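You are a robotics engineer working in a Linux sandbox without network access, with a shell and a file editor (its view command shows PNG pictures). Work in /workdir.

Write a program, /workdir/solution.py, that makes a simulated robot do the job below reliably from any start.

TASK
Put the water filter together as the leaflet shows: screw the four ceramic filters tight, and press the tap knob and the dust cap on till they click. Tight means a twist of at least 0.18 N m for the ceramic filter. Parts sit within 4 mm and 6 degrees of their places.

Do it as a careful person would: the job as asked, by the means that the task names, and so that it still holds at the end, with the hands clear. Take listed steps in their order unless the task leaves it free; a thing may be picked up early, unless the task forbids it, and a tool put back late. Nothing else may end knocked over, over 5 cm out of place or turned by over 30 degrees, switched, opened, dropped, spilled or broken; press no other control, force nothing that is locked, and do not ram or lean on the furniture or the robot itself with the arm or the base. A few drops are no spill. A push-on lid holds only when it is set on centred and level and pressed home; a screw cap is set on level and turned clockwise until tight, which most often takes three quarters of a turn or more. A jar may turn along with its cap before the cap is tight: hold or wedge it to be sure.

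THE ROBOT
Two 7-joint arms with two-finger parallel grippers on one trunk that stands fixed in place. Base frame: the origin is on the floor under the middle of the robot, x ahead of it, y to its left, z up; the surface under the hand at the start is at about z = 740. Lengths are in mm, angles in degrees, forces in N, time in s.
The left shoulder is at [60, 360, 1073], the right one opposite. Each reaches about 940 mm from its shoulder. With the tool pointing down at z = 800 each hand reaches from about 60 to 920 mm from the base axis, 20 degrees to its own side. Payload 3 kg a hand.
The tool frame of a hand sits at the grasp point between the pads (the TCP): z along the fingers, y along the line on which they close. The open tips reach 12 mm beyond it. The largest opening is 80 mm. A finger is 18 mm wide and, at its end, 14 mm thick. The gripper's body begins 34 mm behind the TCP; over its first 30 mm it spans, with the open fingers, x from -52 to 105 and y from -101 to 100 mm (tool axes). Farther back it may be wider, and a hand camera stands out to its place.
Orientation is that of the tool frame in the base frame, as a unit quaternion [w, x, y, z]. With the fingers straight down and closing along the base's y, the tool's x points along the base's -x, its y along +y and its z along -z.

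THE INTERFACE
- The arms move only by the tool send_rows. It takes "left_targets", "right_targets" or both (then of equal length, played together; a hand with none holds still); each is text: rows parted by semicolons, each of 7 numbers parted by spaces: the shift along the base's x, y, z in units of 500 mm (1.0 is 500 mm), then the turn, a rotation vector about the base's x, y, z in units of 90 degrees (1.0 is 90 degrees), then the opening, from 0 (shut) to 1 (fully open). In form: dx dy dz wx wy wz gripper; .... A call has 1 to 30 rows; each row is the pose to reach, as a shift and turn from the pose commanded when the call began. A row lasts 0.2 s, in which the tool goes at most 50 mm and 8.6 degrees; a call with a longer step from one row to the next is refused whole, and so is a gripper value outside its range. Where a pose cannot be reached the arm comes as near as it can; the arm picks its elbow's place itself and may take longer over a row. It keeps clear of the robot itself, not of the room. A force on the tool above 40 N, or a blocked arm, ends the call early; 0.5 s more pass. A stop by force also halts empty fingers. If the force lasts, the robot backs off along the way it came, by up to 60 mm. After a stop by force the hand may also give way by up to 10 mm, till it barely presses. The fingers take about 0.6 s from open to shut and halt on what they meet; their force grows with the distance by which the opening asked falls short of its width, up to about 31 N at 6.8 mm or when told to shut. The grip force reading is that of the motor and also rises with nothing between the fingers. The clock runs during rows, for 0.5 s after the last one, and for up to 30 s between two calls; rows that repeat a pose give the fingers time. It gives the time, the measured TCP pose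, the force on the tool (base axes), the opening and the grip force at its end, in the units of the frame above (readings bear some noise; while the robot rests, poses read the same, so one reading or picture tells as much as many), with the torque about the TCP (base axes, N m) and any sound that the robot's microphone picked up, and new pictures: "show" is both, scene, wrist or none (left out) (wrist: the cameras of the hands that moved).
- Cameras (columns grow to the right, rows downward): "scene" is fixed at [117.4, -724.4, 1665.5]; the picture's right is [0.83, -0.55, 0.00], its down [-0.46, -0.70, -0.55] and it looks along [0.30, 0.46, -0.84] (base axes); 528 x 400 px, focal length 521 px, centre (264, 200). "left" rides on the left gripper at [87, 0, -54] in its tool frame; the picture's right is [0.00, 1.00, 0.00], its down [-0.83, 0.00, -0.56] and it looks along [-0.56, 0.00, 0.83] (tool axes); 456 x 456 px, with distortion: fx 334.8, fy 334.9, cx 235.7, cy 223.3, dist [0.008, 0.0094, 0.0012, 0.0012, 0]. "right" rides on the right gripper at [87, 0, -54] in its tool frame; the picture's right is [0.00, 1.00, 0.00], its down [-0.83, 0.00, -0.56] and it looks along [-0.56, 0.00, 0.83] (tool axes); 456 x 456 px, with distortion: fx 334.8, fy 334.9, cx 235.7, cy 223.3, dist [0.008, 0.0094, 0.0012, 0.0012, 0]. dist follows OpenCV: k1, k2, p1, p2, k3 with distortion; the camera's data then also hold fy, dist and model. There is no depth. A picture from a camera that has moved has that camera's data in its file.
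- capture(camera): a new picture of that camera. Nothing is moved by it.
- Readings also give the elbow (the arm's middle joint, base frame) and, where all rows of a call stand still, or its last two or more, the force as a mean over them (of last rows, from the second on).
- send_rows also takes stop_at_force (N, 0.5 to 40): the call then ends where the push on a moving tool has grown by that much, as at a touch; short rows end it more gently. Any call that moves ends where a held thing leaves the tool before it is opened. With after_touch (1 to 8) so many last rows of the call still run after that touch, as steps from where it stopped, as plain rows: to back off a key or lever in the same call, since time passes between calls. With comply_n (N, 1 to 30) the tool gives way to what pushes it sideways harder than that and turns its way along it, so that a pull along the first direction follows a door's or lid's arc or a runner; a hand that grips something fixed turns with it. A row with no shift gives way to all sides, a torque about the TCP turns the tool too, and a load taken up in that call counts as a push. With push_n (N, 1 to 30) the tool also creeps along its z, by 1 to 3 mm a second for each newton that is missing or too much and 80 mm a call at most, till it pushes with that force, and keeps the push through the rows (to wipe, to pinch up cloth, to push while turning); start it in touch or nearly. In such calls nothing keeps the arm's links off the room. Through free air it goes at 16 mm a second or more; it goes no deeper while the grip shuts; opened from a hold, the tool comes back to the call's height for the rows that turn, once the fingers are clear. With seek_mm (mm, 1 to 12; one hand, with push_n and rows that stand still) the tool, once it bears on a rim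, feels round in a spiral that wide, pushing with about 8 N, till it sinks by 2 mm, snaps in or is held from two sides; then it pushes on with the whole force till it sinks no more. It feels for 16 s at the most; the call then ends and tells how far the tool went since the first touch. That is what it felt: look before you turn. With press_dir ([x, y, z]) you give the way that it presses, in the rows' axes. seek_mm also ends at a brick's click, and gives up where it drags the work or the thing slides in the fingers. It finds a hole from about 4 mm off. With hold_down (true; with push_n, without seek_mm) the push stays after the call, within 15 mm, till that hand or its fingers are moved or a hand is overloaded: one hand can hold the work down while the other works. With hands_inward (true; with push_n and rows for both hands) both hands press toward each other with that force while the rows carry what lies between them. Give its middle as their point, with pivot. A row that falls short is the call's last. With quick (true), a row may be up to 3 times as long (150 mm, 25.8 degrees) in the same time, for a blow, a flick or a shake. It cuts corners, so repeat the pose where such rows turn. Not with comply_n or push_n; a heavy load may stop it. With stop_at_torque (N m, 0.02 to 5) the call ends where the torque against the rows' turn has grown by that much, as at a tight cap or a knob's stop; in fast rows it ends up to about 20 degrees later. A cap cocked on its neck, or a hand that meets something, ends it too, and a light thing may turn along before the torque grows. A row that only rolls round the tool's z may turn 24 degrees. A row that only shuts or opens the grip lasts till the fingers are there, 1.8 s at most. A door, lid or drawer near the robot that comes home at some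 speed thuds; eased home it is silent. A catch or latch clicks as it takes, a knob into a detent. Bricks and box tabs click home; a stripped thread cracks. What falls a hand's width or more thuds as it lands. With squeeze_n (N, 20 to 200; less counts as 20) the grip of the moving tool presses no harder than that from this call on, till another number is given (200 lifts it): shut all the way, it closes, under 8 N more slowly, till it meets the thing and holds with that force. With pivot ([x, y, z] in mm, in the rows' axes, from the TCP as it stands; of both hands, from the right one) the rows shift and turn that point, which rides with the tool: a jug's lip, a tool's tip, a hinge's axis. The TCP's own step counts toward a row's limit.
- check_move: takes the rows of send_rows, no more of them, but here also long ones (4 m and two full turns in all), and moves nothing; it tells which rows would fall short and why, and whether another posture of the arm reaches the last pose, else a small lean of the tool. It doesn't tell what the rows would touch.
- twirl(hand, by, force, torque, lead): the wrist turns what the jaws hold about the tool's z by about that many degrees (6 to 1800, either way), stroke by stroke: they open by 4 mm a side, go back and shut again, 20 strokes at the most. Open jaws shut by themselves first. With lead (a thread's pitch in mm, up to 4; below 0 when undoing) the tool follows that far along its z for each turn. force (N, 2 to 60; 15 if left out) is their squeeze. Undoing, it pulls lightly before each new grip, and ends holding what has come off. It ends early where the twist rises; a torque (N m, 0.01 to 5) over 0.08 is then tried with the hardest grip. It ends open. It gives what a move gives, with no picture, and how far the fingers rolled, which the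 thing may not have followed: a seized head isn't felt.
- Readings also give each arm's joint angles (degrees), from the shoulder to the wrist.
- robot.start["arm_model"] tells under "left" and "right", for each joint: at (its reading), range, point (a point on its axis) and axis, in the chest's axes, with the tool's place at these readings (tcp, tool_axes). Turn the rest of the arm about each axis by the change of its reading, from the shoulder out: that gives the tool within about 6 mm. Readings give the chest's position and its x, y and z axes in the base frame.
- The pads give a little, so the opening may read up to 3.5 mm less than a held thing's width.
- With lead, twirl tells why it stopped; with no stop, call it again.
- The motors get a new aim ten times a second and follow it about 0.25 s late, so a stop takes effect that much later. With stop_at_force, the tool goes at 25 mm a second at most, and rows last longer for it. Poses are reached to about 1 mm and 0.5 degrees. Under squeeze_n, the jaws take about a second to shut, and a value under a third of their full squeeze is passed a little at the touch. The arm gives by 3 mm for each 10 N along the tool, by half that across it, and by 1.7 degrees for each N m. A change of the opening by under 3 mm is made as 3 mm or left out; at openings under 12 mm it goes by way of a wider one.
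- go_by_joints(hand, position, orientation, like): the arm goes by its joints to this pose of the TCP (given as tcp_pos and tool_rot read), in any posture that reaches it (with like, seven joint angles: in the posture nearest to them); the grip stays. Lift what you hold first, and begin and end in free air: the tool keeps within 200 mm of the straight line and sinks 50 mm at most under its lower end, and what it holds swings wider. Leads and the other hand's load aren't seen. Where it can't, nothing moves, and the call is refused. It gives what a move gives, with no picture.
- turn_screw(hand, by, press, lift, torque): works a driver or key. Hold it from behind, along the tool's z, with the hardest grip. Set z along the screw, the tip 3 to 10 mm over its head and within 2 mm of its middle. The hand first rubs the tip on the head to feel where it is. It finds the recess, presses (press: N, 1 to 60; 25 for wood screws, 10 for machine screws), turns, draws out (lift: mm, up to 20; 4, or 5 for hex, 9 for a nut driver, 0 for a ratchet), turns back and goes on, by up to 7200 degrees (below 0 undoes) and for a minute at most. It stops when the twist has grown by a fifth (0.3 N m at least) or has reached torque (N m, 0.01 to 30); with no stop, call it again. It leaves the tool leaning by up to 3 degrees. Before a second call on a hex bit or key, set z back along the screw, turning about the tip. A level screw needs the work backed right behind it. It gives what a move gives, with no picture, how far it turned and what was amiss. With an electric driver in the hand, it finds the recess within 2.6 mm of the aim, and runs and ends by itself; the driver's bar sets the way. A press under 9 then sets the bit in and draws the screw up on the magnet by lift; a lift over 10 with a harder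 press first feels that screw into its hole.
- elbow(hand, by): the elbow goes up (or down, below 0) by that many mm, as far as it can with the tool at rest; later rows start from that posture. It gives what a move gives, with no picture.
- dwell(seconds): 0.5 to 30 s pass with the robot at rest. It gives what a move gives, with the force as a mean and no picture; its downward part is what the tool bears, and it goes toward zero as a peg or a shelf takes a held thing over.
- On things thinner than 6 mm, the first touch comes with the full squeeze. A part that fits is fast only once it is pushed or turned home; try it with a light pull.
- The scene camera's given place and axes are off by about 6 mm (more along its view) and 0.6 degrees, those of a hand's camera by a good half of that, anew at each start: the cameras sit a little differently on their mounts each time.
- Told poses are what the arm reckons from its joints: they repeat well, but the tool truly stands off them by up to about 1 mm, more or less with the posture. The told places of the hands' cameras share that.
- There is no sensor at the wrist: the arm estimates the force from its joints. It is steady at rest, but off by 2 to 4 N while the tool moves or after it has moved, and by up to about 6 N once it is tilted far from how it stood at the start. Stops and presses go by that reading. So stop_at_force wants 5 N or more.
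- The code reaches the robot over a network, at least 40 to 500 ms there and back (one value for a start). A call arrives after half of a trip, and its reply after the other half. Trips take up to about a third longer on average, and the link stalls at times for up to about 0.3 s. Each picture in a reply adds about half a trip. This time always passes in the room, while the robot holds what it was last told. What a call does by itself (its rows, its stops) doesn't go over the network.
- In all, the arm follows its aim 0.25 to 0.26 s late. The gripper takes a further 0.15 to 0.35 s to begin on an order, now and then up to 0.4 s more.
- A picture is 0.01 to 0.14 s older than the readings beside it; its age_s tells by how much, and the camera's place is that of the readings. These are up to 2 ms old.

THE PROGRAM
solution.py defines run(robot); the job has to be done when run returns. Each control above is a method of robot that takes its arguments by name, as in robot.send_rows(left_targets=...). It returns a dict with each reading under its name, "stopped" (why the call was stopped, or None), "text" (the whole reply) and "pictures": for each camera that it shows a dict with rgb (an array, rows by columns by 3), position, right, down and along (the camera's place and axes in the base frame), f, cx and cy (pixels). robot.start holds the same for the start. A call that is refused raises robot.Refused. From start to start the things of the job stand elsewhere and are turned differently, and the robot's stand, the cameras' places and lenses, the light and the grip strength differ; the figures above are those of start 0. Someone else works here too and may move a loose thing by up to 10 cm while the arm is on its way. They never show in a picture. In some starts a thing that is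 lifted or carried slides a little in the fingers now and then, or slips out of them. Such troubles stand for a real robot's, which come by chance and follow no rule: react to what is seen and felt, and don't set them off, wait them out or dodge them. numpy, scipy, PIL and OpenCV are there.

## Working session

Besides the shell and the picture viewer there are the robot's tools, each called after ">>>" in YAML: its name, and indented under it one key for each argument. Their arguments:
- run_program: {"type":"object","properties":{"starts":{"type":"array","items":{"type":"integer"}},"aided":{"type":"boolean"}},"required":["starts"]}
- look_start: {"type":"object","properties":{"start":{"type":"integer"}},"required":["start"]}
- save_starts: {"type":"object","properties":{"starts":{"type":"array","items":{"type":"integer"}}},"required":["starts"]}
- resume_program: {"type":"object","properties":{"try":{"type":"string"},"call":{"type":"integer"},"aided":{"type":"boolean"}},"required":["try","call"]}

Start 0 reads:
time_s: 0.0
left_tcp_pos: [517.9, 142.5, 1026.4]
left_tool_rot: [0.001, -0.001, 1.0, 0.0]
left_contact_force: [0.0, 0.0, 0.0]
left_torque: [0.0, 0.0, 0.0]
left_opening: 80.0
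left_grip_force: 0.0
left_joint angles: [20.4, -4.0, 5.0, 130.2, 0.4, 53.7, 25.2]
left_elbow: [114.2, 332.1, 1393.8]
right_tcp_pos: [511.2, -312.3, 1038.3]
right_tool_rot: [0.0, 0.0, 1.0, 0.0]
right_contact_force: [0.0, 0.0, 0.0]
right_torque: [0.0, 0.0, 0.0]
right_opening: 80.0
right_grip_force: 0.0
right_joint angles: [1.1, -13.9, 4.8, 139.1, 1.4, 54.8, 4.9]
right_elbow: [64.0, -353.0, 1398.7]
chest position: [-0.1, 0.1, 1073.0]
chest axes: [[1.0, 0.0004, 0.0], [-0.0004, 1.0, 0.0], [0.0, 0.0, 1.0]]
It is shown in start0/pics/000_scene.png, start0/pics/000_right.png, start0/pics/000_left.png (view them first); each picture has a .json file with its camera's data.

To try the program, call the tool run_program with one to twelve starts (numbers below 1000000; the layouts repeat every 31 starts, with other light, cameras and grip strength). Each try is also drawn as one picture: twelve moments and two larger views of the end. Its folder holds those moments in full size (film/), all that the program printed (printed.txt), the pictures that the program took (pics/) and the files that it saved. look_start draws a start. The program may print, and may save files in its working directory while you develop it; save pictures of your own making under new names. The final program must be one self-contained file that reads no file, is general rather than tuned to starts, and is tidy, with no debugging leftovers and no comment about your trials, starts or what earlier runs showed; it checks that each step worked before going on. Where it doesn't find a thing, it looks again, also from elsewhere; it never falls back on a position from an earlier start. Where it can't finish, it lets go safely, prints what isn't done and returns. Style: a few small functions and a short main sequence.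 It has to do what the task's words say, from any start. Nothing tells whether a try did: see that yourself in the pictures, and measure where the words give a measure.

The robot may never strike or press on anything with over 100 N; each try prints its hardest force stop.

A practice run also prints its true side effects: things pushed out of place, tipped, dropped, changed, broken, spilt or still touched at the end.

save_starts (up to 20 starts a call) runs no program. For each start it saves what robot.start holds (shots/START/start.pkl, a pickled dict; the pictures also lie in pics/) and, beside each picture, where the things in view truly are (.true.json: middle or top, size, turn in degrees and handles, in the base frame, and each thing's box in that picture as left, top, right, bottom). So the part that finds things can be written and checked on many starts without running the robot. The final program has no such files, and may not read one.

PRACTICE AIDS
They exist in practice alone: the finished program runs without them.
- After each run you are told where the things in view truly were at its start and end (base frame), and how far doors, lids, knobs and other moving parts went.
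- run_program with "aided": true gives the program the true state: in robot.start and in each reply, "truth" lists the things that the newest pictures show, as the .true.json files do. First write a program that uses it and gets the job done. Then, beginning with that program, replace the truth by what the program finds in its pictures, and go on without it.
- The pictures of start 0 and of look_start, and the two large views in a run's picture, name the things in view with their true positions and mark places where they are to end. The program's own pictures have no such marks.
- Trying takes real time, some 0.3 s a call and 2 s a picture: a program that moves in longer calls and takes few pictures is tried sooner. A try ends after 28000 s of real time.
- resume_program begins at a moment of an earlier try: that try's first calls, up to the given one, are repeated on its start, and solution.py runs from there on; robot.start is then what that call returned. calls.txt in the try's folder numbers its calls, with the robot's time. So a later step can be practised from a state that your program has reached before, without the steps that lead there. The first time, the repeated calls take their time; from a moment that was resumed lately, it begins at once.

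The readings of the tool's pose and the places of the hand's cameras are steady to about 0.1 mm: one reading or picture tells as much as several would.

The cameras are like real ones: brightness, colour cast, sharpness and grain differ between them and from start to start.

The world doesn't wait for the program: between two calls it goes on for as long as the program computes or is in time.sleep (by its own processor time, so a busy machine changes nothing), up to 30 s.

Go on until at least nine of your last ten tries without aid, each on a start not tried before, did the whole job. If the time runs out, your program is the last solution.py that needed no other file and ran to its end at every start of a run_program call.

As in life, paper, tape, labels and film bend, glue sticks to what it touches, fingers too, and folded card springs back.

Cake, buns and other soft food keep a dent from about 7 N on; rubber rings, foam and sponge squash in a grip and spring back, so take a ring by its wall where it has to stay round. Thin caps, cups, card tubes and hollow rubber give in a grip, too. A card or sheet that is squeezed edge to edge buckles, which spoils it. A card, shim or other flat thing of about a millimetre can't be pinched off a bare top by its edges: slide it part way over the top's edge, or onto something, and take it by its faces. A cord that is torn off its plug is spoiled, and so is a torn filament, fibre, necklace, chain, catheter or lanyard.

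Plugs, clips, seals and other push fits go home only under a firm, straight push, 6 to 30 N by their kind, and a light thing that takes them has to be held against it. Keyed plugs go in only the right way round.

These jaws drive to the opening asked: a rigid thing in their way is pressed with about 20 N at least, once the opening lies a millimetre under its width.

```bash
cd /workdir; ls -laR . | head -50; cat start0/pics/*.json; nproc; free -g; python3 -V; pip list 2>/dev/null
```

```text
.:
total 16
drwxr-xr-x  4 agent agent 4096 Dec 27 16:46 .
drwxr-xr-x 22 root  root  4096 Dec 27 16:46 ..
drwxr-xr-x  2 agent agent 4096 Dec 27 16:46 pics
drwxr-xr-x  3 agent agent 4096 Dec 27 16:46 start0

./pics:
total 8
drwxr-xr-x 2 agent agent 4096 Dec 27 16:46 .
drwxr-xr-x 4 agent agent 4096 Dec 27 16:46 ..

./start0:
total 12
drwxr-xr-x 3 agent agent 4096 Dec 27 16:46 .
drwxr-xr-x 4 agent agent 4096 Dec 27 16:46 ..
drwxr-xr-x 2 agent agent 4096 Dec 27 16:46 pics

./start0/pics:
total 772
drwxr-xr-x 2 agent agent   4096 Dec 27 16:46 .
drwxr-xr-x 3 agent agent   4096 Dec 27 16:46 ..
-rw-r--r-- 1 agent agent    267 Jan  1  1970 000_left.json
-rw-r--r-- 1 agent agent 202529 Jan  1  1970 000_left.png
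-rw-r--r-- 1 agent agent    266 Jan  1  1970 000_right.json
-rw-r--r-- 1 agent agent 244987 Jan  1  1970 000_right.png
-rw-r--r-- 1 agent agent    196 Jan  1  1970 000_scene.json
-rw-r--r-- 1 agent agent 316245 Jan  1  1970 000_scene.png
{"position": [431.5, 141.7, 1079.9], "right": [-0.0024, 1.0, 0.0003], "down": [0.8265, 0.0018, 0.563], "along": [0.563, 0.0017, -0.8265], "f": 334.8, "cx": 235.7, "cy": 223.3, "fy": 334.9, "dist": [0.008, 0.0094, 0.0012, 0.0012, 0], "model": "radial", "age_s": 0.038}{"position": [424.5, -311.7, 1090.5], "right": [-0.001, 1.0, 0.0005], "down": [0.827, 0.0005, 0.5622], "along": [0.5622, 0.001, -0.827], "f": 334.8, "cx": 235.7, "cy": 223.3, "fy": 334.9, "dist": [0.008, 0.0094, 0.0012, 0.0012, 0], "model": "radial", "age_s": 0.047}{"position": [117.4, -724.4, 1665.5], "right": [0.8324, -0.5542, 0.0], "down": [-0.4639, -0.6967, -0.5473], "along": [0.3033, 0.4555, -0.837], "f": 521.1, "cx": 264.0, "cy": 200.0, "age_s": 0.106}2
               total        used        free      shared  buff/cache   available
Mem:               3           0           3           0           0           3
Swap:              0           0           0
Python 3.13.15
```

View /workdir/start0/pics/000_scene.png

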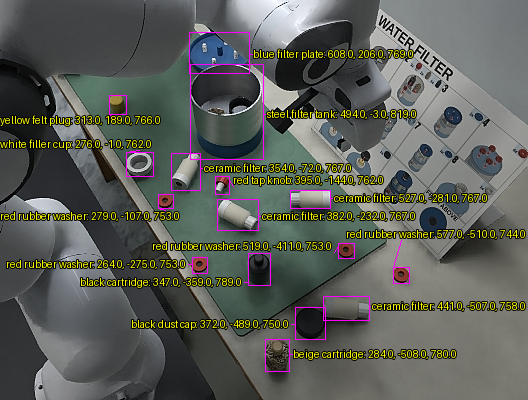

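View /workdir/start0/pics/000_right.png

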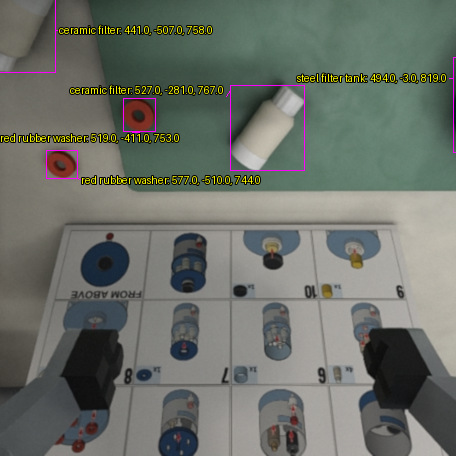

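View /workdir/start0/pics/000_left.png

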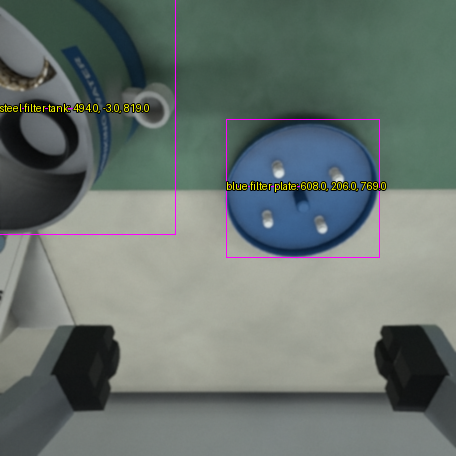

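>>> save_starts:
  starts: [0,1,2,3,4,5,6,7,8,9,10,11,12,13,14,15,16,17,18,19]

```text
shots/0: start.pkl, pics/000_scene.true.json, pics/000_right.true.json, pics/000_left.true.json
shots/1: start.pkl, pics/000_scene.true.json, pics/000_right.true.json, pics/000_left.true.json
shots/2: start.pkl, pics/000_scene.true.json, pics/000_right.true.json, pics/000_left.true.json
shots/3: start.pkl, pics/000_scene.true.json, pics/000_right.true.json, pics/000_left.true.json
shots/4: start.pkl, pics/000_scene.true.json, pics/000_right.true.json, pics/000_left.true.json
shots/5: start.pkl, pics/000_scene.true.json, pics/000_right.true.json, pics/000_left.true.json
shots/6: start.pkl, pics/000_scene.true.json, pics/000_right.true.json, pics/000_left.true.json
shots/7: start.pkl, pics/000_scene.true.json, pics/000_right.true.json, pics/000_left.true.json
shots/8: start.pkl, pics/000_scene.true.json, pics/000_right.true.json, pics/000_left.true.json
shots/9: start.pkl, pics/000_scene.true.json, pics/000_right.true.json, pics/000_left.true.json
shots/10: start.pkl, pics/000_scene.true.json, pics/000_right.true.json, pics/000_left.true.json
shots/11: start.pkl, pics/000_scene.true.json, pics/000_right.true.json, pics/000_left.true.json
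shots/12: start.pkl, pics/000_scene.true.json, pics/000_right.true.json, pics/000_left.true.json
shots/13: start.pkl, pics/000_scene.true.json, pics/000_right.true.json, pics/000_left.true.json
shots/14: start.pkl, pics/000_scene.true.json, pics/000_right.true.json, pics/000_left.true.json
shots/15: start.pkl, pics/000_scene.true.json, pics/000_right.true.json, pics/000_left.true.json
shots/16: start.pkl, pics/000_scene.true.json, pics/000_right.true.json, pics/000_left.true.json
shots/17: start.pkl, pics/000_scene.true.json, pics/000_right.true.json, pics/000_left.true.json
shots/18: start.pkl, pics/000_scene.true.json, pics/000_right.true.json, pics/000_left.true.json
shots/19: start.pkl, pics/000_scene.true.json, pics/000_right.true.json, pics/000_left.true.json
```

>>> save_starts:
  starts: [20,21,22,23,24,25,26,27,28,29,30]

```text
shots/20: start.pkl, pics/000_scene.true.json, pics/000_right.true.json, pics/000_left.true.json
shots/21: start.pkl, pics/000_scene.true.json, pics/000_right.true.json, pics/000_left.true.json
shots/22: start.pkl, pics/000_scene.true.json, pics/000_right.true.json, pics/000_left.true.json
shots/23: start.pkl, pics/000_scene.true.json, pics/000_right.true.json, pics/000_left.true.json
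shots/24: start.pkl, pics/000_scene.true.json, pics/000_right.true.json, pics/000_left.true.json
shots/25: start.pkl, pics/000_scene.true.json, pics/000_right.true.json, pics/000_left.true.json
shots/26: start.pkl, pics/000_scene.true.json, pics/000_right.true.json, pics/000_left.true.json
shots/27: start.pkl, pics/000_scene.true.json, pics/000_right.true.json, pics/000_left.true.json
shots/28: start.pkl, pics/000_scene.true.json, pics/000_right.true.json, pics/000_left.true.json
shots/29: start.pkl, pics/000_scene.true.json, pics/000_right.true.json, pics/000_left.true.json
shots/30: start.pkl, pics/000_scene.true.json, pics/000_right.true.json, pics/000_left.true.json
```

```bash
cd /workdir; ls shots/0/pics; cat shots/0/pics/000_scene.true.json; echo; python3 -c "
import pickle
d=pickle.load(open('shots/0/start.pkl','rb'))
for k,v in d.items():
    if k=='pictures':
        for c,p in v.items(): print(c,{a:(b if a!='rgb' else b.shape) for a,b in p.items()})
    else: print(k,':',v)
"; python3 -c "import cv2,scipy,numpy,PIL;print(cv2.__version__,scipy.__version__,numpy.__version__,PIL.__version__)"; python3 -c "import matplotlib; print(matplotlib.__version__)"; python3 -c "import sklearn"; python3 -c "import torch"; which gcc g++ cc
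```

```text
000_left.json
000_left.png
000_left.true.json
000_right.json
000_right.png
000_right.true.json
000_scene.json
000_scene.png
000_scene.true.json
{"time_s": 0.0, "things": [{"name": "steel filter tank", "centre": [494.0, -3.0, 819.0], "size": [152.0, 187.0, 140.0], "yaw": 177.0, "tilt": 0, "foot_top_z": [749.0, 889.0], "box": [190, 64, 263, 159]}, {"name": "black cartridge", "centre": [347.0, -359.0, 789.0], "size": [40.0, 40.0, 80.0], "yaw": -133.0, "tilt": 0, "foot_top_z": [749.0, 829.0], "box": [248, 253, 270, 285]}, {"name": "beige cartridge", "centre": [284.0, -508.0, 780.0], "size": [40.0, 40.0, 80.0], "yaw": -43.0, "tilt": 0, "foot_top_z": [740.0, 820.0], "box": [265, 339, 289, 371]}, {"name": "blue filter plate", "centre": [608.0, 206.0, 769.0], "size": [159.0, 159.0, 41.0], "yaw": 173.0, "tilt": 0, "foot_top_z": [749.0, 790.0], "box": [189, 32, 249, 73]}, {"name": "red rubber washer", "centre": [279.0, -107.0, 753.0], "size": [30.0, 29.0, 8.0], "yaw": -49.0, "tilt": 0, "foot_top_z": [749.0, 757.0], "box": [158, 194, 173, 208]}, {"name": "red rubber washer", "centre": [264.0, -275.0, 753.0], "size": [30.0, 29.0, 8.0], "yaw": 127.0, "tilt": 0, "foot_top_z": [749.0, 757.0], "box": [192, 257, 207, 273]}, {"name": "red rubber washer", "centre": [577.0, -510.0, 744.0], "size": [30.0, 29.0, 8.0], "yaw": 150.0, "tilt": 0, "foot_top_z": [740.0, 748.0], "box": [393, 267, 409, 283]}, {"name": "red rubber washer", "centre": [519.0, -411.0, 753.0], "size": [30.0, 29.0, 8.0], "yaw": 33.0, "tilt": 0, "foot_top_z": [749.0, 757.0], "box": [338, 243, 354, 258]}, {"name": "white filler cup", "centre": [276.0, -1.0, 762.0], "size": [54.0, 54.0, 27.0], "yaw": -149.0, "tilt": 0, "foot_top_z": [749.0, 776.0], "box": [126, 152, 153, 176]}, {"name": "yellow felt plug", "centre":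 [313.0, 189.0, 766.0], "size": [33.0, 33.0, 35.0], "yaw": -174.0, "tilt": 0, "foot_top_z": [749.0, 784.0], "box": [109, 95, 126, 114]}, {"name": "red tap knob", "centre": [395.0, -144.0, 762.0], "size": [26.0, 26.0, 34.0], "yaw": -141.0, "tilt": 90, "foot_top_z": [749.0, 775.0], "box": [215, 176, 229, 194]}, {"name": "ceramic filter", "centre": [354.0, -72.0, 767.0], "size": [38.0, 37.0, 80.0], "yaw": 125.0, "tilt": 90, "foot_top_z": [749.0, 786.0], "box": [171, 153, 200, 190]}, {"name": "ceramic filter", "centre": [382.0, -232.0, 767.0], "size": [38.0, 37.0, 80.0], "yaw": 24.0, "tilt": 90, "foot_top_z": [749.0, 786.0], "box": [217, 199, 258, 230]}, {"name": "ceramic filter", "centre": [527.0, -281.0, 767.0], "size": [38.0, 37.0, 80.0], "yaw": -124.0, "tilt": 90, "foot_top_z": [749.0, 786.0], "box": [290, 190, 330, 208]}, {"name": "ceramic filter", "centre": [441.0, -507.0, 758.0], "size": [38.0, 37.0, 80.0], "yaw": -131.0, "tilt": 90, "foot_top_z": [732.0, 784.0], "box": [323, 296, 369, 320]}, {"name": "black dust cap", "centre": [372.0, -489.0, 750.0], "size": [54.0, 54.0, 20.0], "yaw": -4.0, "tilt": 0, "foot_top_z": [740.0, 760.0], "box": [295, 307, 325, 339]}]}
stopped : None
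text : time_s: 0.0
left_tcp_pos: [517.9, 142.5, 1026.4]
left_tool_rot: [0.001, -0.001, 1.0, 0.0]
left_contact_force: [0.0, 0.0, 0.0]
left_torque: [0.0, 0.0, 0.0]
left_opening: 80.0
left_grip_force: 0.0
left_joint angles: [20.4, -4.0, 5.0, 130.2, 0.4, 53.7, 25.2]
left_elbow: [114.2, 332.1, 1393.8]
right_tcp_pos: [511.2, -312.3, 1038.3]
right_tool_rot: [0.0, 0.0, 1.0, 0.0]
right_contact_force: [0.0, 0.0, 0.0]
right_torque: [0.0, 0.0, 0.0]
right_opening: 80.0
right_grip_force: 0.0
right_joint angles: [1.1, -13.9, 4.8, 139.1, 1.4, 54.8, 4.9]
right_elbow: [64.0, -353.0, 1398.7]
chest position: [-0.1, 0.1, 1073.0]
chest axes: [[1.0, 0.0004, 0.0], [-0.0004, 1.0, 0.0], [0.0, 0.0, 1.0]]
time_s : 0.0
left_tcp_pos : [517.9, 142.5, 1026.4]
left_tool_rot : [0.001, -0.001, 1.0, 0.0]
left_contact_force : [0.0, 0.0, 0.0]
left_torque : [0.0, 0.0, 0.0]
left_opening : 80.0
left_grip_force : 0.0
left_joint angles : [20.4, -4.0, 5.0, 130.2, 0.4, 53.7, 25.2]
left_elbow : [114.2, 332.1, 1393.8]
right_tcp_pos : [511.2, -312.3, 1038.3]
right_tool_rot : [0.0, 0.0, 1.0, 0.0]
right_contact_force : [0.0, 0.0, 0.0]
right_torque : [0.0, 0.0, 0.0]
right_opening : 80.0
right_grip_force : 0.0
right_joint angles : [1.1, -13.9, 4.8, 139.1, 1.4, 54.8, 4.9]
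right_elbow : [64.0, -353.0, 1398.7]
chest position : [-0.1, 0.1, 1073.0]
chest axes : [[1.0, 0.0004, 0.0], [-0.0004, 1.0, 0.0], [0.0, 0.0, 1.0]]
scene {'position': array([ 117.4, -724.4, 1665.5]), 'right': array([ 0.8324, -0.5542,  0.    ]), 'down': array([-0.4639, -0.6967, -0.5473]), 'along': array([ 0.3033,  0.4555, -0.837 ]), 'f': 521.1, 'cx': 264.0, 'cy': 200.0, 'age_s': 0.106, 'rgb': (400, 528, 3)}
right {'position': array([ 424.5, -311.7, 1090.5]), 'right': array([-1.e-03,  1.e+00,  5.e-04]), 'down': array([8.270e-01, 5.000e-04, 5.622e-01]), 'along': array([ 0.5622,  0.001 , -0.827 ]), 'f': 334.8, 'cx': 235.7, 'cy': 223.3, 'fy': 334.9, 'dist': array([0.008 , 0.0094, 0.0012, 0.0012, 0.    ]), 'model': 'radial', 'age_s': 0.047, 'rgb': (456, 456, 3)}
left {'position': array([ 431.5,  141.7, 1079.9]), 'right': array([-2.4e-03,  1.0e+00,  3.0e-04]), 'down': array([0.8265, 0.0018, 0.563 ]), 'along': array([ 0.563 ,  0.0017, -0.8265]), 'f': 334.8, 'cx': 235.7, 'cy': 223.3, 'fy': 334.9, 'dist': array([0.008 , 0.0094, 0.0012, 0.0012, 0.    ]), 'model': 'radial', 'age_s': 0.038, 'rgb': (456, 456, 3)}
arm_model : {'left': {'at': [20.38, -3.97, 4.99, 130.24, 0.38, 53.66, 25.19], 'range': [[-164.0, 164.0], [-99.0, 99.0], [-164.0, 164.0], [6.0, 174.0], [-164.0, 164.0], [-33.0, 179.0], [-209.0, 119.0]], 'point': [[60.0, 360.0, 0.0], [60.0, 360.0, 0.0], [39.5, 367.6, 315.2], [113.9, 332.3, 320.9], [438.1, 179.8, 160.2], [438.1, 179.8, 160.2], [517.9, 142.4, 53.2]], 'axis': [[0.0, 0.0, -1.0], [0.3482, 0.9374, 0.0], [0.0649, -0.0241, -0.9976], [0.4282, 0.9037, 0.006], [-0.7299, 0.342, 0.5918], [0.4247, 0.9053, 0.0007], [-0.0012, -0.0002, 1.0]], 'slides': [False, False, False, False, False, False, False], 'tcp': [518.0, 142.4, -46.8], 'tool_axes': [[-1.0, -0.0011, -0.0012], [-0.0011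, 1.0, 0.0002], [0.0012, 0.0002, -1.0]]}, 'right': {'at': [1.12, -13.93, 4.76, 139.13, 1.42, 54.76, 4.95], 'range': [[-164.0, 164.0], [-99.0, 99.0], [-164.0, 164.0], [6.0, 174.0], [-164.0, 164.0], [-33.0, 179.0], [-209.0, 119.0]], 'point': [[60.0, -360.0, 0.0], [60.0, -360.0, 0.0], [-16.1, -361.5, 306.7], [63.6, -353.1, 326.5], [423.3, -320.0, 172.3], [423.3, -320.0, 172.3], [511.0, -312.5, 65.3]], 'axis': [[0.0, 0.0, 1.0], [-0.0195, 0.9998, 0.0], [-0.2407, -0.0047, 0.9706], [-0.0999, 0.9948, -0.02], [0.8138, 0.0702, -0.577], [-0.0857, 0.9963, 0.0002], [0.0001, 0.0002, -1.0]], 'slides': [False, False, False, False, False, False, False], 'tcp': [511.0, -312.5, -34.7], 'tool_axes': [[-1.0, 0.0005, -0.0001], [0.0005, 1.0, 0.0002], [0.0001, 0.0002, -1.0]]}}
4.12.0 1.16.1 2.3.5 12.3.0Traceback (most recent call last):
  File "<string>", line 1, in <module>
    import matplotlib; print(matplotlib.__version__)
    ^^^^^^^^^^^^^^^^^
ModuleNotFoundError: No module named 'matplotlib'
Traceback (most recent call last):
  File "<string>", line 1, in <module>
    import sklearn
ModuleNotFoundError: No module named 'sklearn'
Traceback (most recent call last):
  File "<string>", line 1, in <module>
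    import torch
ModuleNotFoundError: No module named 'torch'
which: no gcc in (/usr/local/sbin:/usr/local/bin:/usr/sbin:/usr/bin:/sbin:/bin)
which: no g++ in (/usr/local/sbin:/usr/local/bin:/usr/sbin:/usr/bin:/sbin:/bin)
which: no cc in (/usr/local/sbin:/usr/local/bin:/usr/sbin:/usr/bin:/sbin:/bin)
```

```bash
cd /workdir; mkdir -p tmp; cat > tmp/mont.py <<'E'
import pickle,numpy as np,cv2,sys
def mont(ims,cols):
    h=max(i.shape[0] for i in ims);w=max(i.shape[1] for i in ims)
    rows=(len(ims)+cols-1)//cols
    o=np.zeros((rows*h,cols*w,3),np.uint8)
    for k,i in enumerate(ims):
        o[k//cols*h:k//cols*h+i.shape[0],k%cols*w:k%cols*w+i.shape[1]]=i
    return o
if __name__=='__main__':
    for a in range(0,31,12):
        ims=[]
        for s in range(a,min(a+12,31)):
            d=pickle.load(open(f'shots/{s}/start.pkl','rb'))
            im=d['pictures']['scene']['rgb'][:,:,::-1].copy()
            cv2.putText(im,str(s),(5,25),0,0.8,(0,255,255),2)
            ims.append(im)
        cv2.imwrite(f'tmp/scenes{a}.png',mont(ims,3))
E
python3 tmp/mont.py
```

```text
(no output)
```

View /workdir/tmp/scenes0.png

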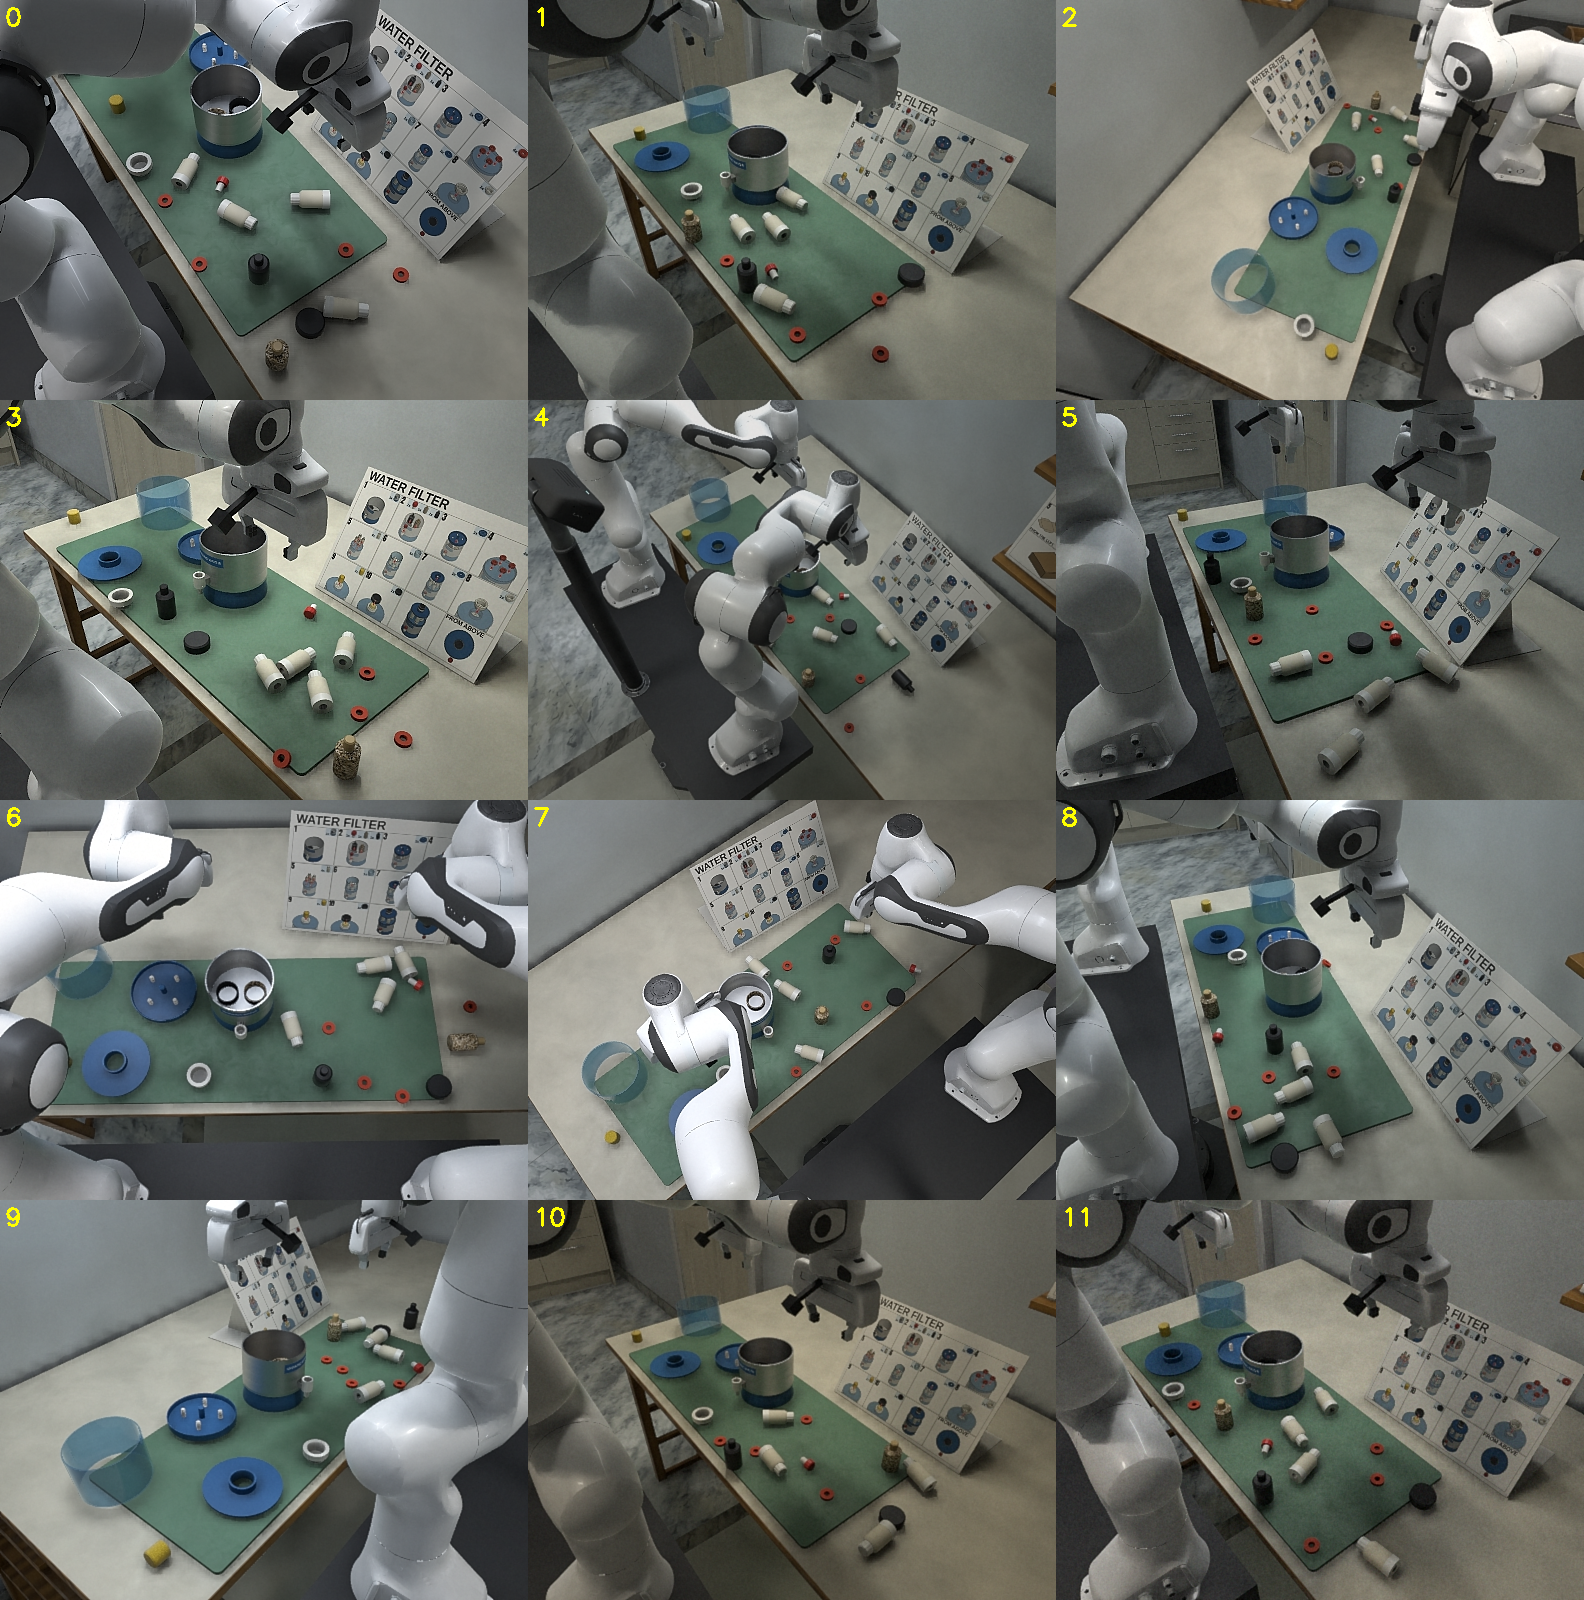

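View /workdir/tmp/scenes12.png

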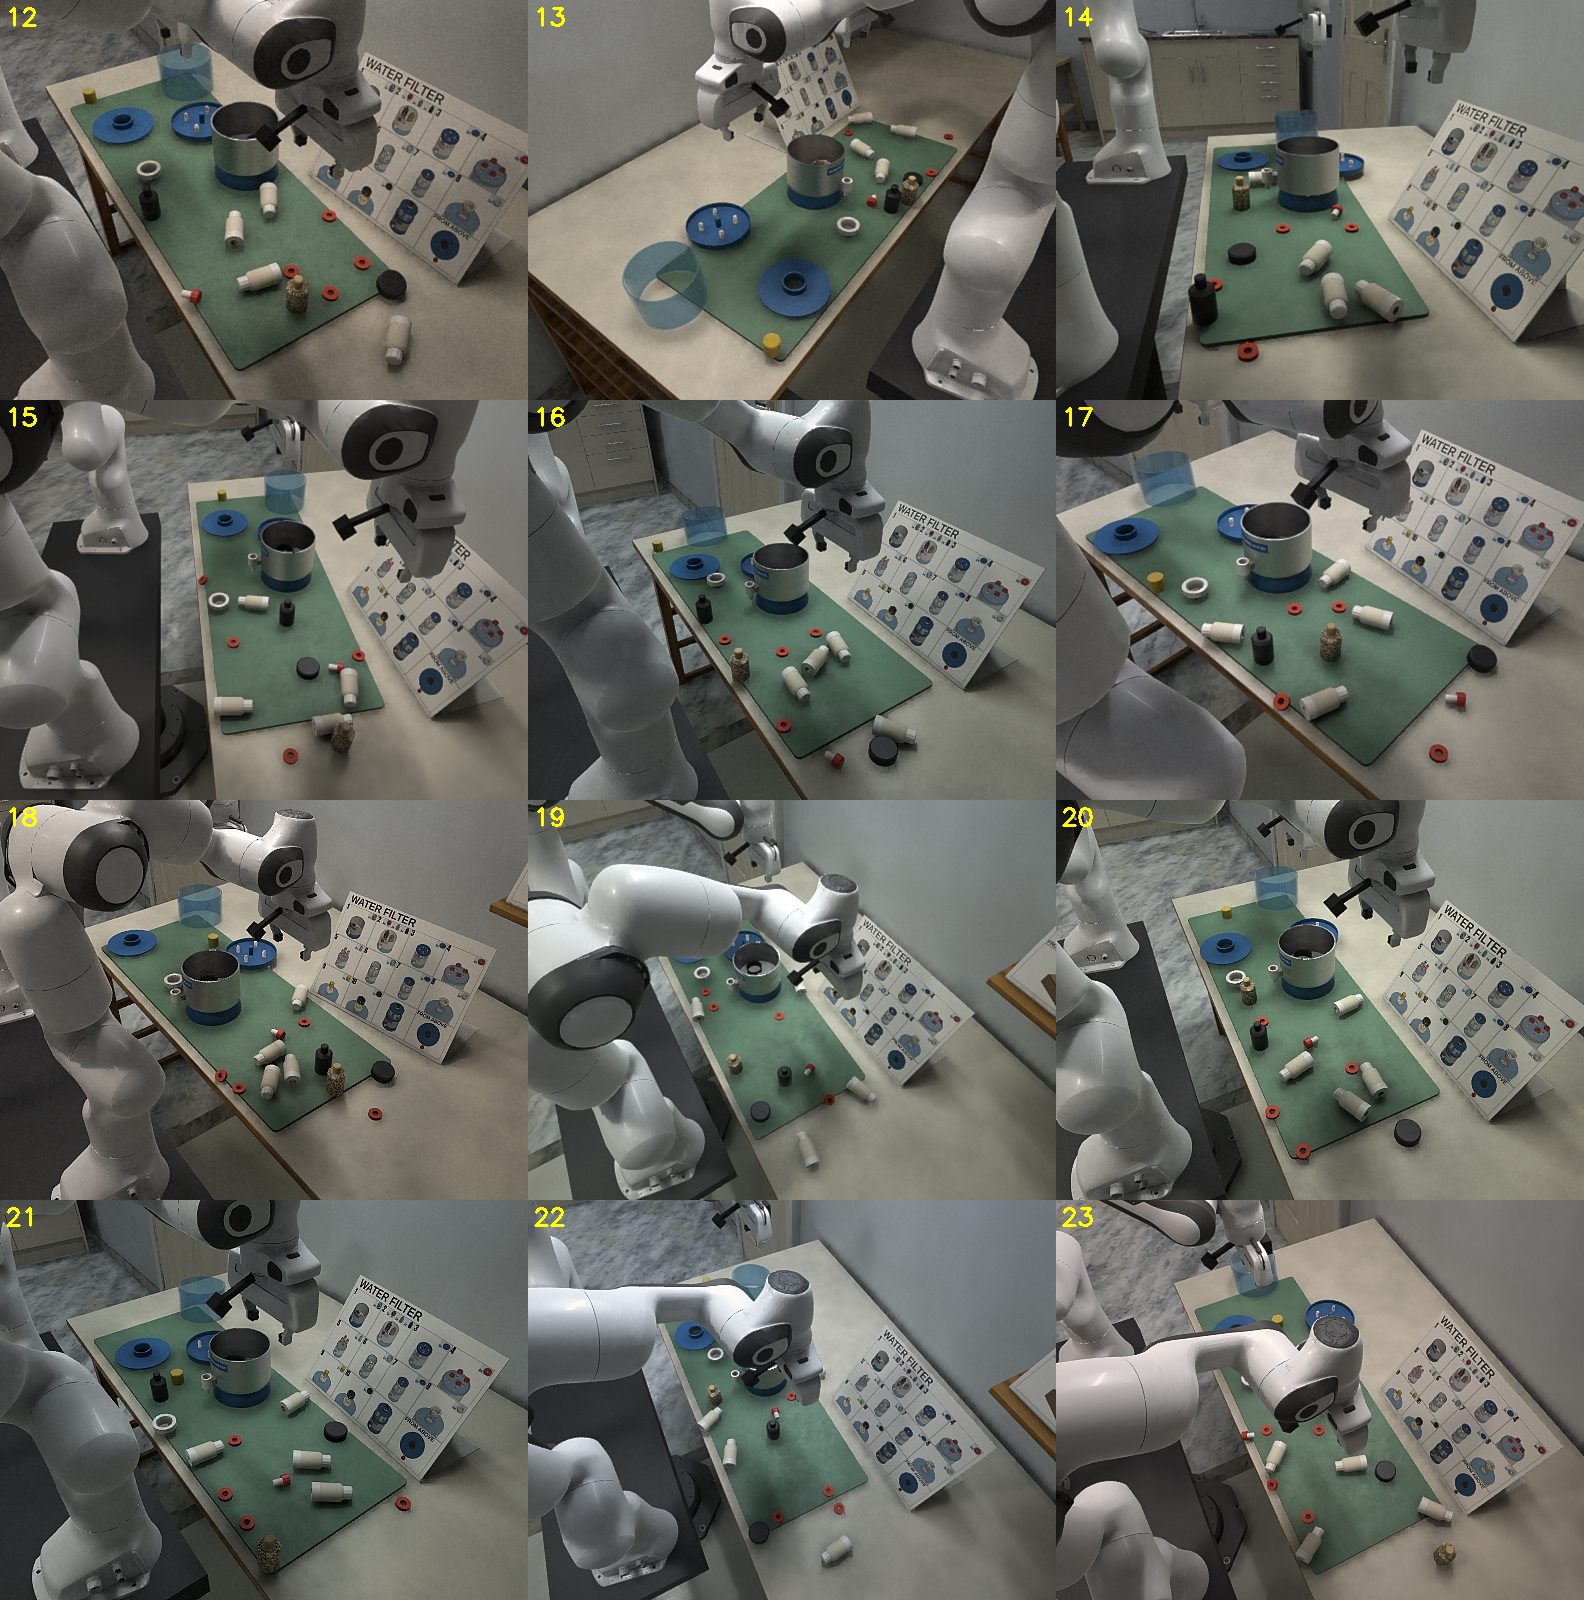

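```bash
cd /workdir; cat > tmp/tr.py <<'E'
import json,glob,collections
A=collections.defaultdict(list)
for s in range(31):
    seen={}
    for c in ['scene','left','right']:
        for t in json.load(open(f'shots/{s}/pics/000_{c}.true.json'))['things']:
            seen[(t['name'],tuple(t['centre']))]=t
    for k,t in seen.items(): A[t['name']].append((s,t))
import numpy as np
for n,l in A.items():
    print('==',n,len(l),'sizes',collections.Counter(tuple(t['size']) for s,t in l).most_common(5), 'keys',set(k for s,t in l for k in t))
    c=np.array([t['centre'] for s,t in l]); print(' range',c.min(0),c.max(0))
    print(' tilts',sorted(collections.Counter(t['tilt'] for s,t in l).items()))
    if n in('steel filter tank',): print([(s,t['centre'],t['yaw']) for s,t in l])
    print(' tilted',[(s,t['tilt']) for s,t in l if t['tilt'] not in (0,) and n not in('ceramic filter',)])
E
python3 tmp/tr.py
```

```text
== steel filter tank 31 sizes [((152.0, 187.0, 140.0), 31)] keys {'name', 'tilt', 'size', 'yaw', 'box', 'centre', 'foot_top_z'}
 range [ 455. -103.  819.] [692. 126. 819.]
 tilts [(0, 31)]
[(0, [494.0, -3.0, 819.0], 177.0), (1, [522.0, 70.0, 819.0], -90.0), (2, [573.0, -9.0, 819.0], -90.0), (3, [572.0, 20.0, 819.0], -90.0), (4, [472.0, 20.0, 819.0], -90.0), (5, [472.0, 20.0, 819.0], -90.0), (6, [472.0, 70.0, 819.0], -90.0), (7, [572.0, 20.0, 819.0], -90.0), (8, [481.0, 1.0, 819.0], 177.0), (9, [518.0, 75.0, 819.0], -89.0), (10, [572.0, -30.0, 819.0], -90.0), (11, [472.0, -80.0, 819.0], -90.0), (12, [525.0, 15.0, 819.0], -177.0), (13, [522.0, 120.0, 819.0], -90.0), (14, [472.0, 70.0, 819.0], -90.0), (15, [522.0, 70.0, 819.0], -90.0), (16, [522.0, 20.0, 819.0], -90.0), (17, [572.0, 20.0, 819.0], -90.0), (18, [455.0, 0.0, 819.0], -104.0), (19, [473.0, -2.0, 819.0], -91.0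), (20, [522.0, -30.0, 819.0], -90.0), (21, [474.0, -103.0, 819.0], -90.0), (22, [523.0, -30.0, 819.0], -90.0), (23, [573.0, -30.0, 819.0], -90.0), (24, [468.0, 126.0, 819.0], -90.0), (25, [572.0, 20.0, 819.0], -90.0), (26, [472.0, 70.0, 819.0], -90.0), (27, [672.0, 20.0, 819.0], -90.0), (28, [572.0, 120.0, 819.0], -90.0), (29, [572.0, 20.0, 819.0], -90.0), (30, [692.0, 36.0, 819.0], 132.0)]
 tilted []
== black cartridge 31 sizes [((40.0, 40.0, 80.0), 31)] keys {'name', 'tilt', 'size', 'yaw', 'box', 'centre', 'foot_top_z'}
 range [ 257. -505.  760.] [731.  95. 789.]
 tilts [(0, 30), (90, 1)]
 tilted [(4, 90)]
== beige cartridge 31 sizes [((40.0, 40.0, 80.0), 31)] keys {'name', 'tilt', 'size', 'yaw', 'box', 'centre', 'foot_top_z'}
 range [ 260. -584.  760.] [645.  49. 789.]
 tilts [(0, 30), (90, 1)]
 tilted [(6, 90)]
== blue filter plate 31 sizes [((159.0, 159.0, 41.0), 31)] keys {'name', 'tilt', 'size', 'yaw', 'centre', 'foot_top_z'}
 range [518.  87. 767.] [798. 386. 769.]
 tilts [(0, 27), (5, 1), (6, 2), (7, 1)]
 tilted [(5, 6), (23, 6), (24, 7), (28, 5)]
== red rubber washer 122 sizes [((30.0, 29.0, 8.0), 122)] keys {'name', 'tilt', 'size', 'yaw', 'box', 'centre', 'foot_top_z'}
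 range [ 254. -593.  744.] [795. 159. 753.]
 tilts [(0, 113), (25, 1), (28, 1), (34, 2), (35, 1), (36, 1), (37, 2), (38, 1)]
 tilted [(3, 37), (8, 38), (15, 34), (17, 25), (18, 35), (19, 36), (23, 37), (25, 28), (27, 34)]
== white filler cup 30 sizes [((54.0, 54.0, 27.0), 30)] keys {'name', 'tilt', 'size', 'yaw', 'centre', 'foot_top_z'}
 range [ 261. -128.  760.] [574. 491. 762.]
 tilts [(0, 29), (27, 1)]
 tilted [(2, 27)]
== yellow felt plug 28 sizes [((33.0, 33.0, 35.0), 28)] keys {'name', 'tilt', 'size', 'yaw', 'centre', 'foot_top_z'}
 range [270.  17. 756.] [645. 622. 766.]
 tilts [(0, 26), (90, 2)]
 tilted [(9, 90), (24, 90)]
== red tap knob 31 sizes [((26.0, 26.0, 34.0), 31)] keys {'name', 'tilt', 'size', 'yaw', 'box', 'centre', 'foot_top_z'}
 range [ 250. -491.  753.] [799.  95. 762.]
 tilts [(90, 30), (99, 1)]
 tilted [(0, 90), (1, 90), (2, 90), (3, 90), (4, 90), (5, 90), (6, 90), (7, 90), (8, 90), (9, 90), (10, 90), (11, 90), (12, 90), (13, 90), (14, 90), (15, 90), (16, 90), (17, 90), (18, 90), (19, 90), (20, 90), (21, 90), (22, 90), (23, 99), (24, 90), (25, 90), (26, 90), (27, 90), (28, 90), (29, 90), (30, 90)]
== ceramic filter 98 sizes [((38.0, 37.0, 80.0), 98)] keys {'name', 'tilt', 'size', 'yaw', 'box', 'centre', 'foot_top_z'}
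 range [ 264. -610.  758.] [747. 183. 768.]
 tilts [(78, 1), (80, 1), (87, 1), (89, 1), (90, 90), (91, 2), (92, 1), (103, 1)]
 tilted []
== black dust cap 3 sizes [((54.0, 54.0, 20.0), 3)] keys {'name', 'tilt', 'size', 'yaw', 'box', 'centre', 'foot_top_z'}
 range [ 281. -489.  750.] [ 507. -244.  759.]
 tilts [(0, 3)]
 tilted []
== clear upper tank 30 sizes [((150.0, 150.0, 98.0), 30)] keys {'name', 'tilt', 'size', 'yaw', 'centre', 'foot_top_z'}
 range [433. 306. 795.] [806. 603. 798.]
 tilts [(0, 9), (5, 8), (6, 10), (7, 3)]
 tilted [(2, 5), (4, 6), (6, 7), (9, 6), (10, 6), (11, 7), (13, 6), (14, 6), (16, 6), (17, 6), (18, 5), (20, 5), (21, 5), (22, 6), (23, 5), (24, 6), (25, 7), (26, 5), (27, 5), (28, 5), (29, 6)]
== blue filter lid 30 sizes [((156.0, 156.0, 27.0), 30)] keys {'name', 'tilt', 'size', 'yaw', 'centre', 'foot_top_z'}
 range [336. 187. 762.] [538. 427. 762.]
 tilts [(0, 30)]
 tilted []
```

```bash
cd /workdir; cat > tmp/base0.py <<'E'
import numpy as np, cv2, pickle
from scipy.spatial.transform import Rotation as Rot
def q2R(q): return Rot.from_quat([q[1],q[2],q[3],q[0]]).as_matrix()
def R2q(R):
    x,y,z,w=Rot.from_matrix(R).as_quat(); return [w,x,y,z]
DOWN=np.diag([-1.,1,-1])
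def rot(ax,deg): return Rot.from_rotvec(np.array(ax,float)/np.linalg.norm(ax)*np.radians(deg)).as_matrix()
class Arm:
    def __init__(s,robot,side):
        s.r=robot;s.side=side;s.last=robot.start
        s.p=np.array(robot.start[side+'_tcp_pos'],float);s.R=q2R(robot.start[side+'_tool_rot']);s.g=robot.start[side+'_opening']/80
    def move(s,p=None,R=None,g=None,step=45,hold=0,**kw):
        p=s.p if p is None else np.array(p,float); R=s.R if R is None else R; g=s.g if g is None else g
        rv=Rot.from_matrix(R@s.R.T).as_rotvec(degrees=True)
        n=max(1,int(np.ceil(max(np.linalg.norm(p-s.p)/step,np.linalg.norm(rv)/8.2))))
        d=p-s.p
        k=int(np.ceil(n/28)); m=int(np.ceil(n/k))
        for j in range(k):
            rows=[np.r_[d/k*(i+1)/m/500,rv/k*(i+1)/m/90,g] for i in range(m)]
            if j==k-1: rows+=[rows[-1]]*hold
            t=';'.join(' '.join('%.6f'%v for v in r) for r in rows)
            kk=dict(kw)
            if j<k-1: kk.pop('show',None)
            o=s.r.send_rows(**{s.side+'_targets':t},**kk)
            if o['stopped']: break
        s.last=o;s.g=g
        if o['stopped']:
            print('STOP',o['stopped'])
            s.p=np.array(o[s.side+'_tcp_pos'],float);s.R=q2R(o[s.side+'_tool_rot'])
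        else: s.p=p;s.R=R
        return o
    def look(s,campos,R):
        return s.move(np.array(campos,float)-R@np.array([87,0,-54.]),R,hold=1,show='wrist')
E
cat tmp/base0.py > solution.py; cat >> solution.py <<'E'
def run(robot):
    a=Arm(robot,'right')
    R=rot([0,1,0],-20)@DOWN
    o=a.look([470,-300,1080],R); print(o['text']); print(o.keys())
    for y in (-190,-260,-330,-400):
        o=a.look([590,y,1010],R); print(o['text'])
    for y in (-400,-330,-260,-190):
        o=a.look([560,y,940],R); print(o['text'])
E
```

```text
(no output)
```

>>> look_start:
  start: 6

```text
time_s: 0.0
left_tcp_pos: [622.9, 213.2, 1025.9]
left_tool_rot: [0.0, -0.001, 1.0, 0.0]
left_contact_force: [0.0, 0.0, 0.0]
left_torque: [0.0, 0.0, 0.0]
left_opening: 80.2
left_grip_force: 0.1
left_joint angles: [9.8, 8.3, 5.0, 114.8, -0.9, 56.9, 15.3]
left_elbow: [184.1, 331.1, 1374.1]
right_tcp_pos: [561.5, -331.3, 1029.4]
right_tool_rot: [0.0, 0.0, 1.0, 0.0]
right_contact_force: [0.0, 0.0, 0.0]
right_torque: [0.0, 0.0, 0.0]
right_opening: 80.2
right_grip_force: 0.0
right_joint angles: [0.8, -5.0, 2.4, 130.9, 0.3, 54.1, 3.0]
right_elbow: [114.9, -355.9, 1395.0]
chest position: [-0.0, 0.0, 1073.0]
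chest axes: [[1.0, 0.0004, 0.0], [-0.0004, 1.0, 0.0], [0.0, 0.0, 1.0]]
pictures: runs/003_start6/pics/000_scene.png, runs/003_start6/pics/000_right.png, runs/003_start6/pics/000_left.png
```

```bash
cd /workdir; python3 -c "
import cv2,numpy as np
ims=[cv2.imread(f'runs/003_start6/pics/000_{c}.png') for c in ['scene','right','left']]
cv2.imwrite('tmp/a.png',cv2.resize(ims[0],None,fx=2.5,fy=2.5,interpolation=cv2.INTER_CUBIC))
"
```

```text
(no output)
```

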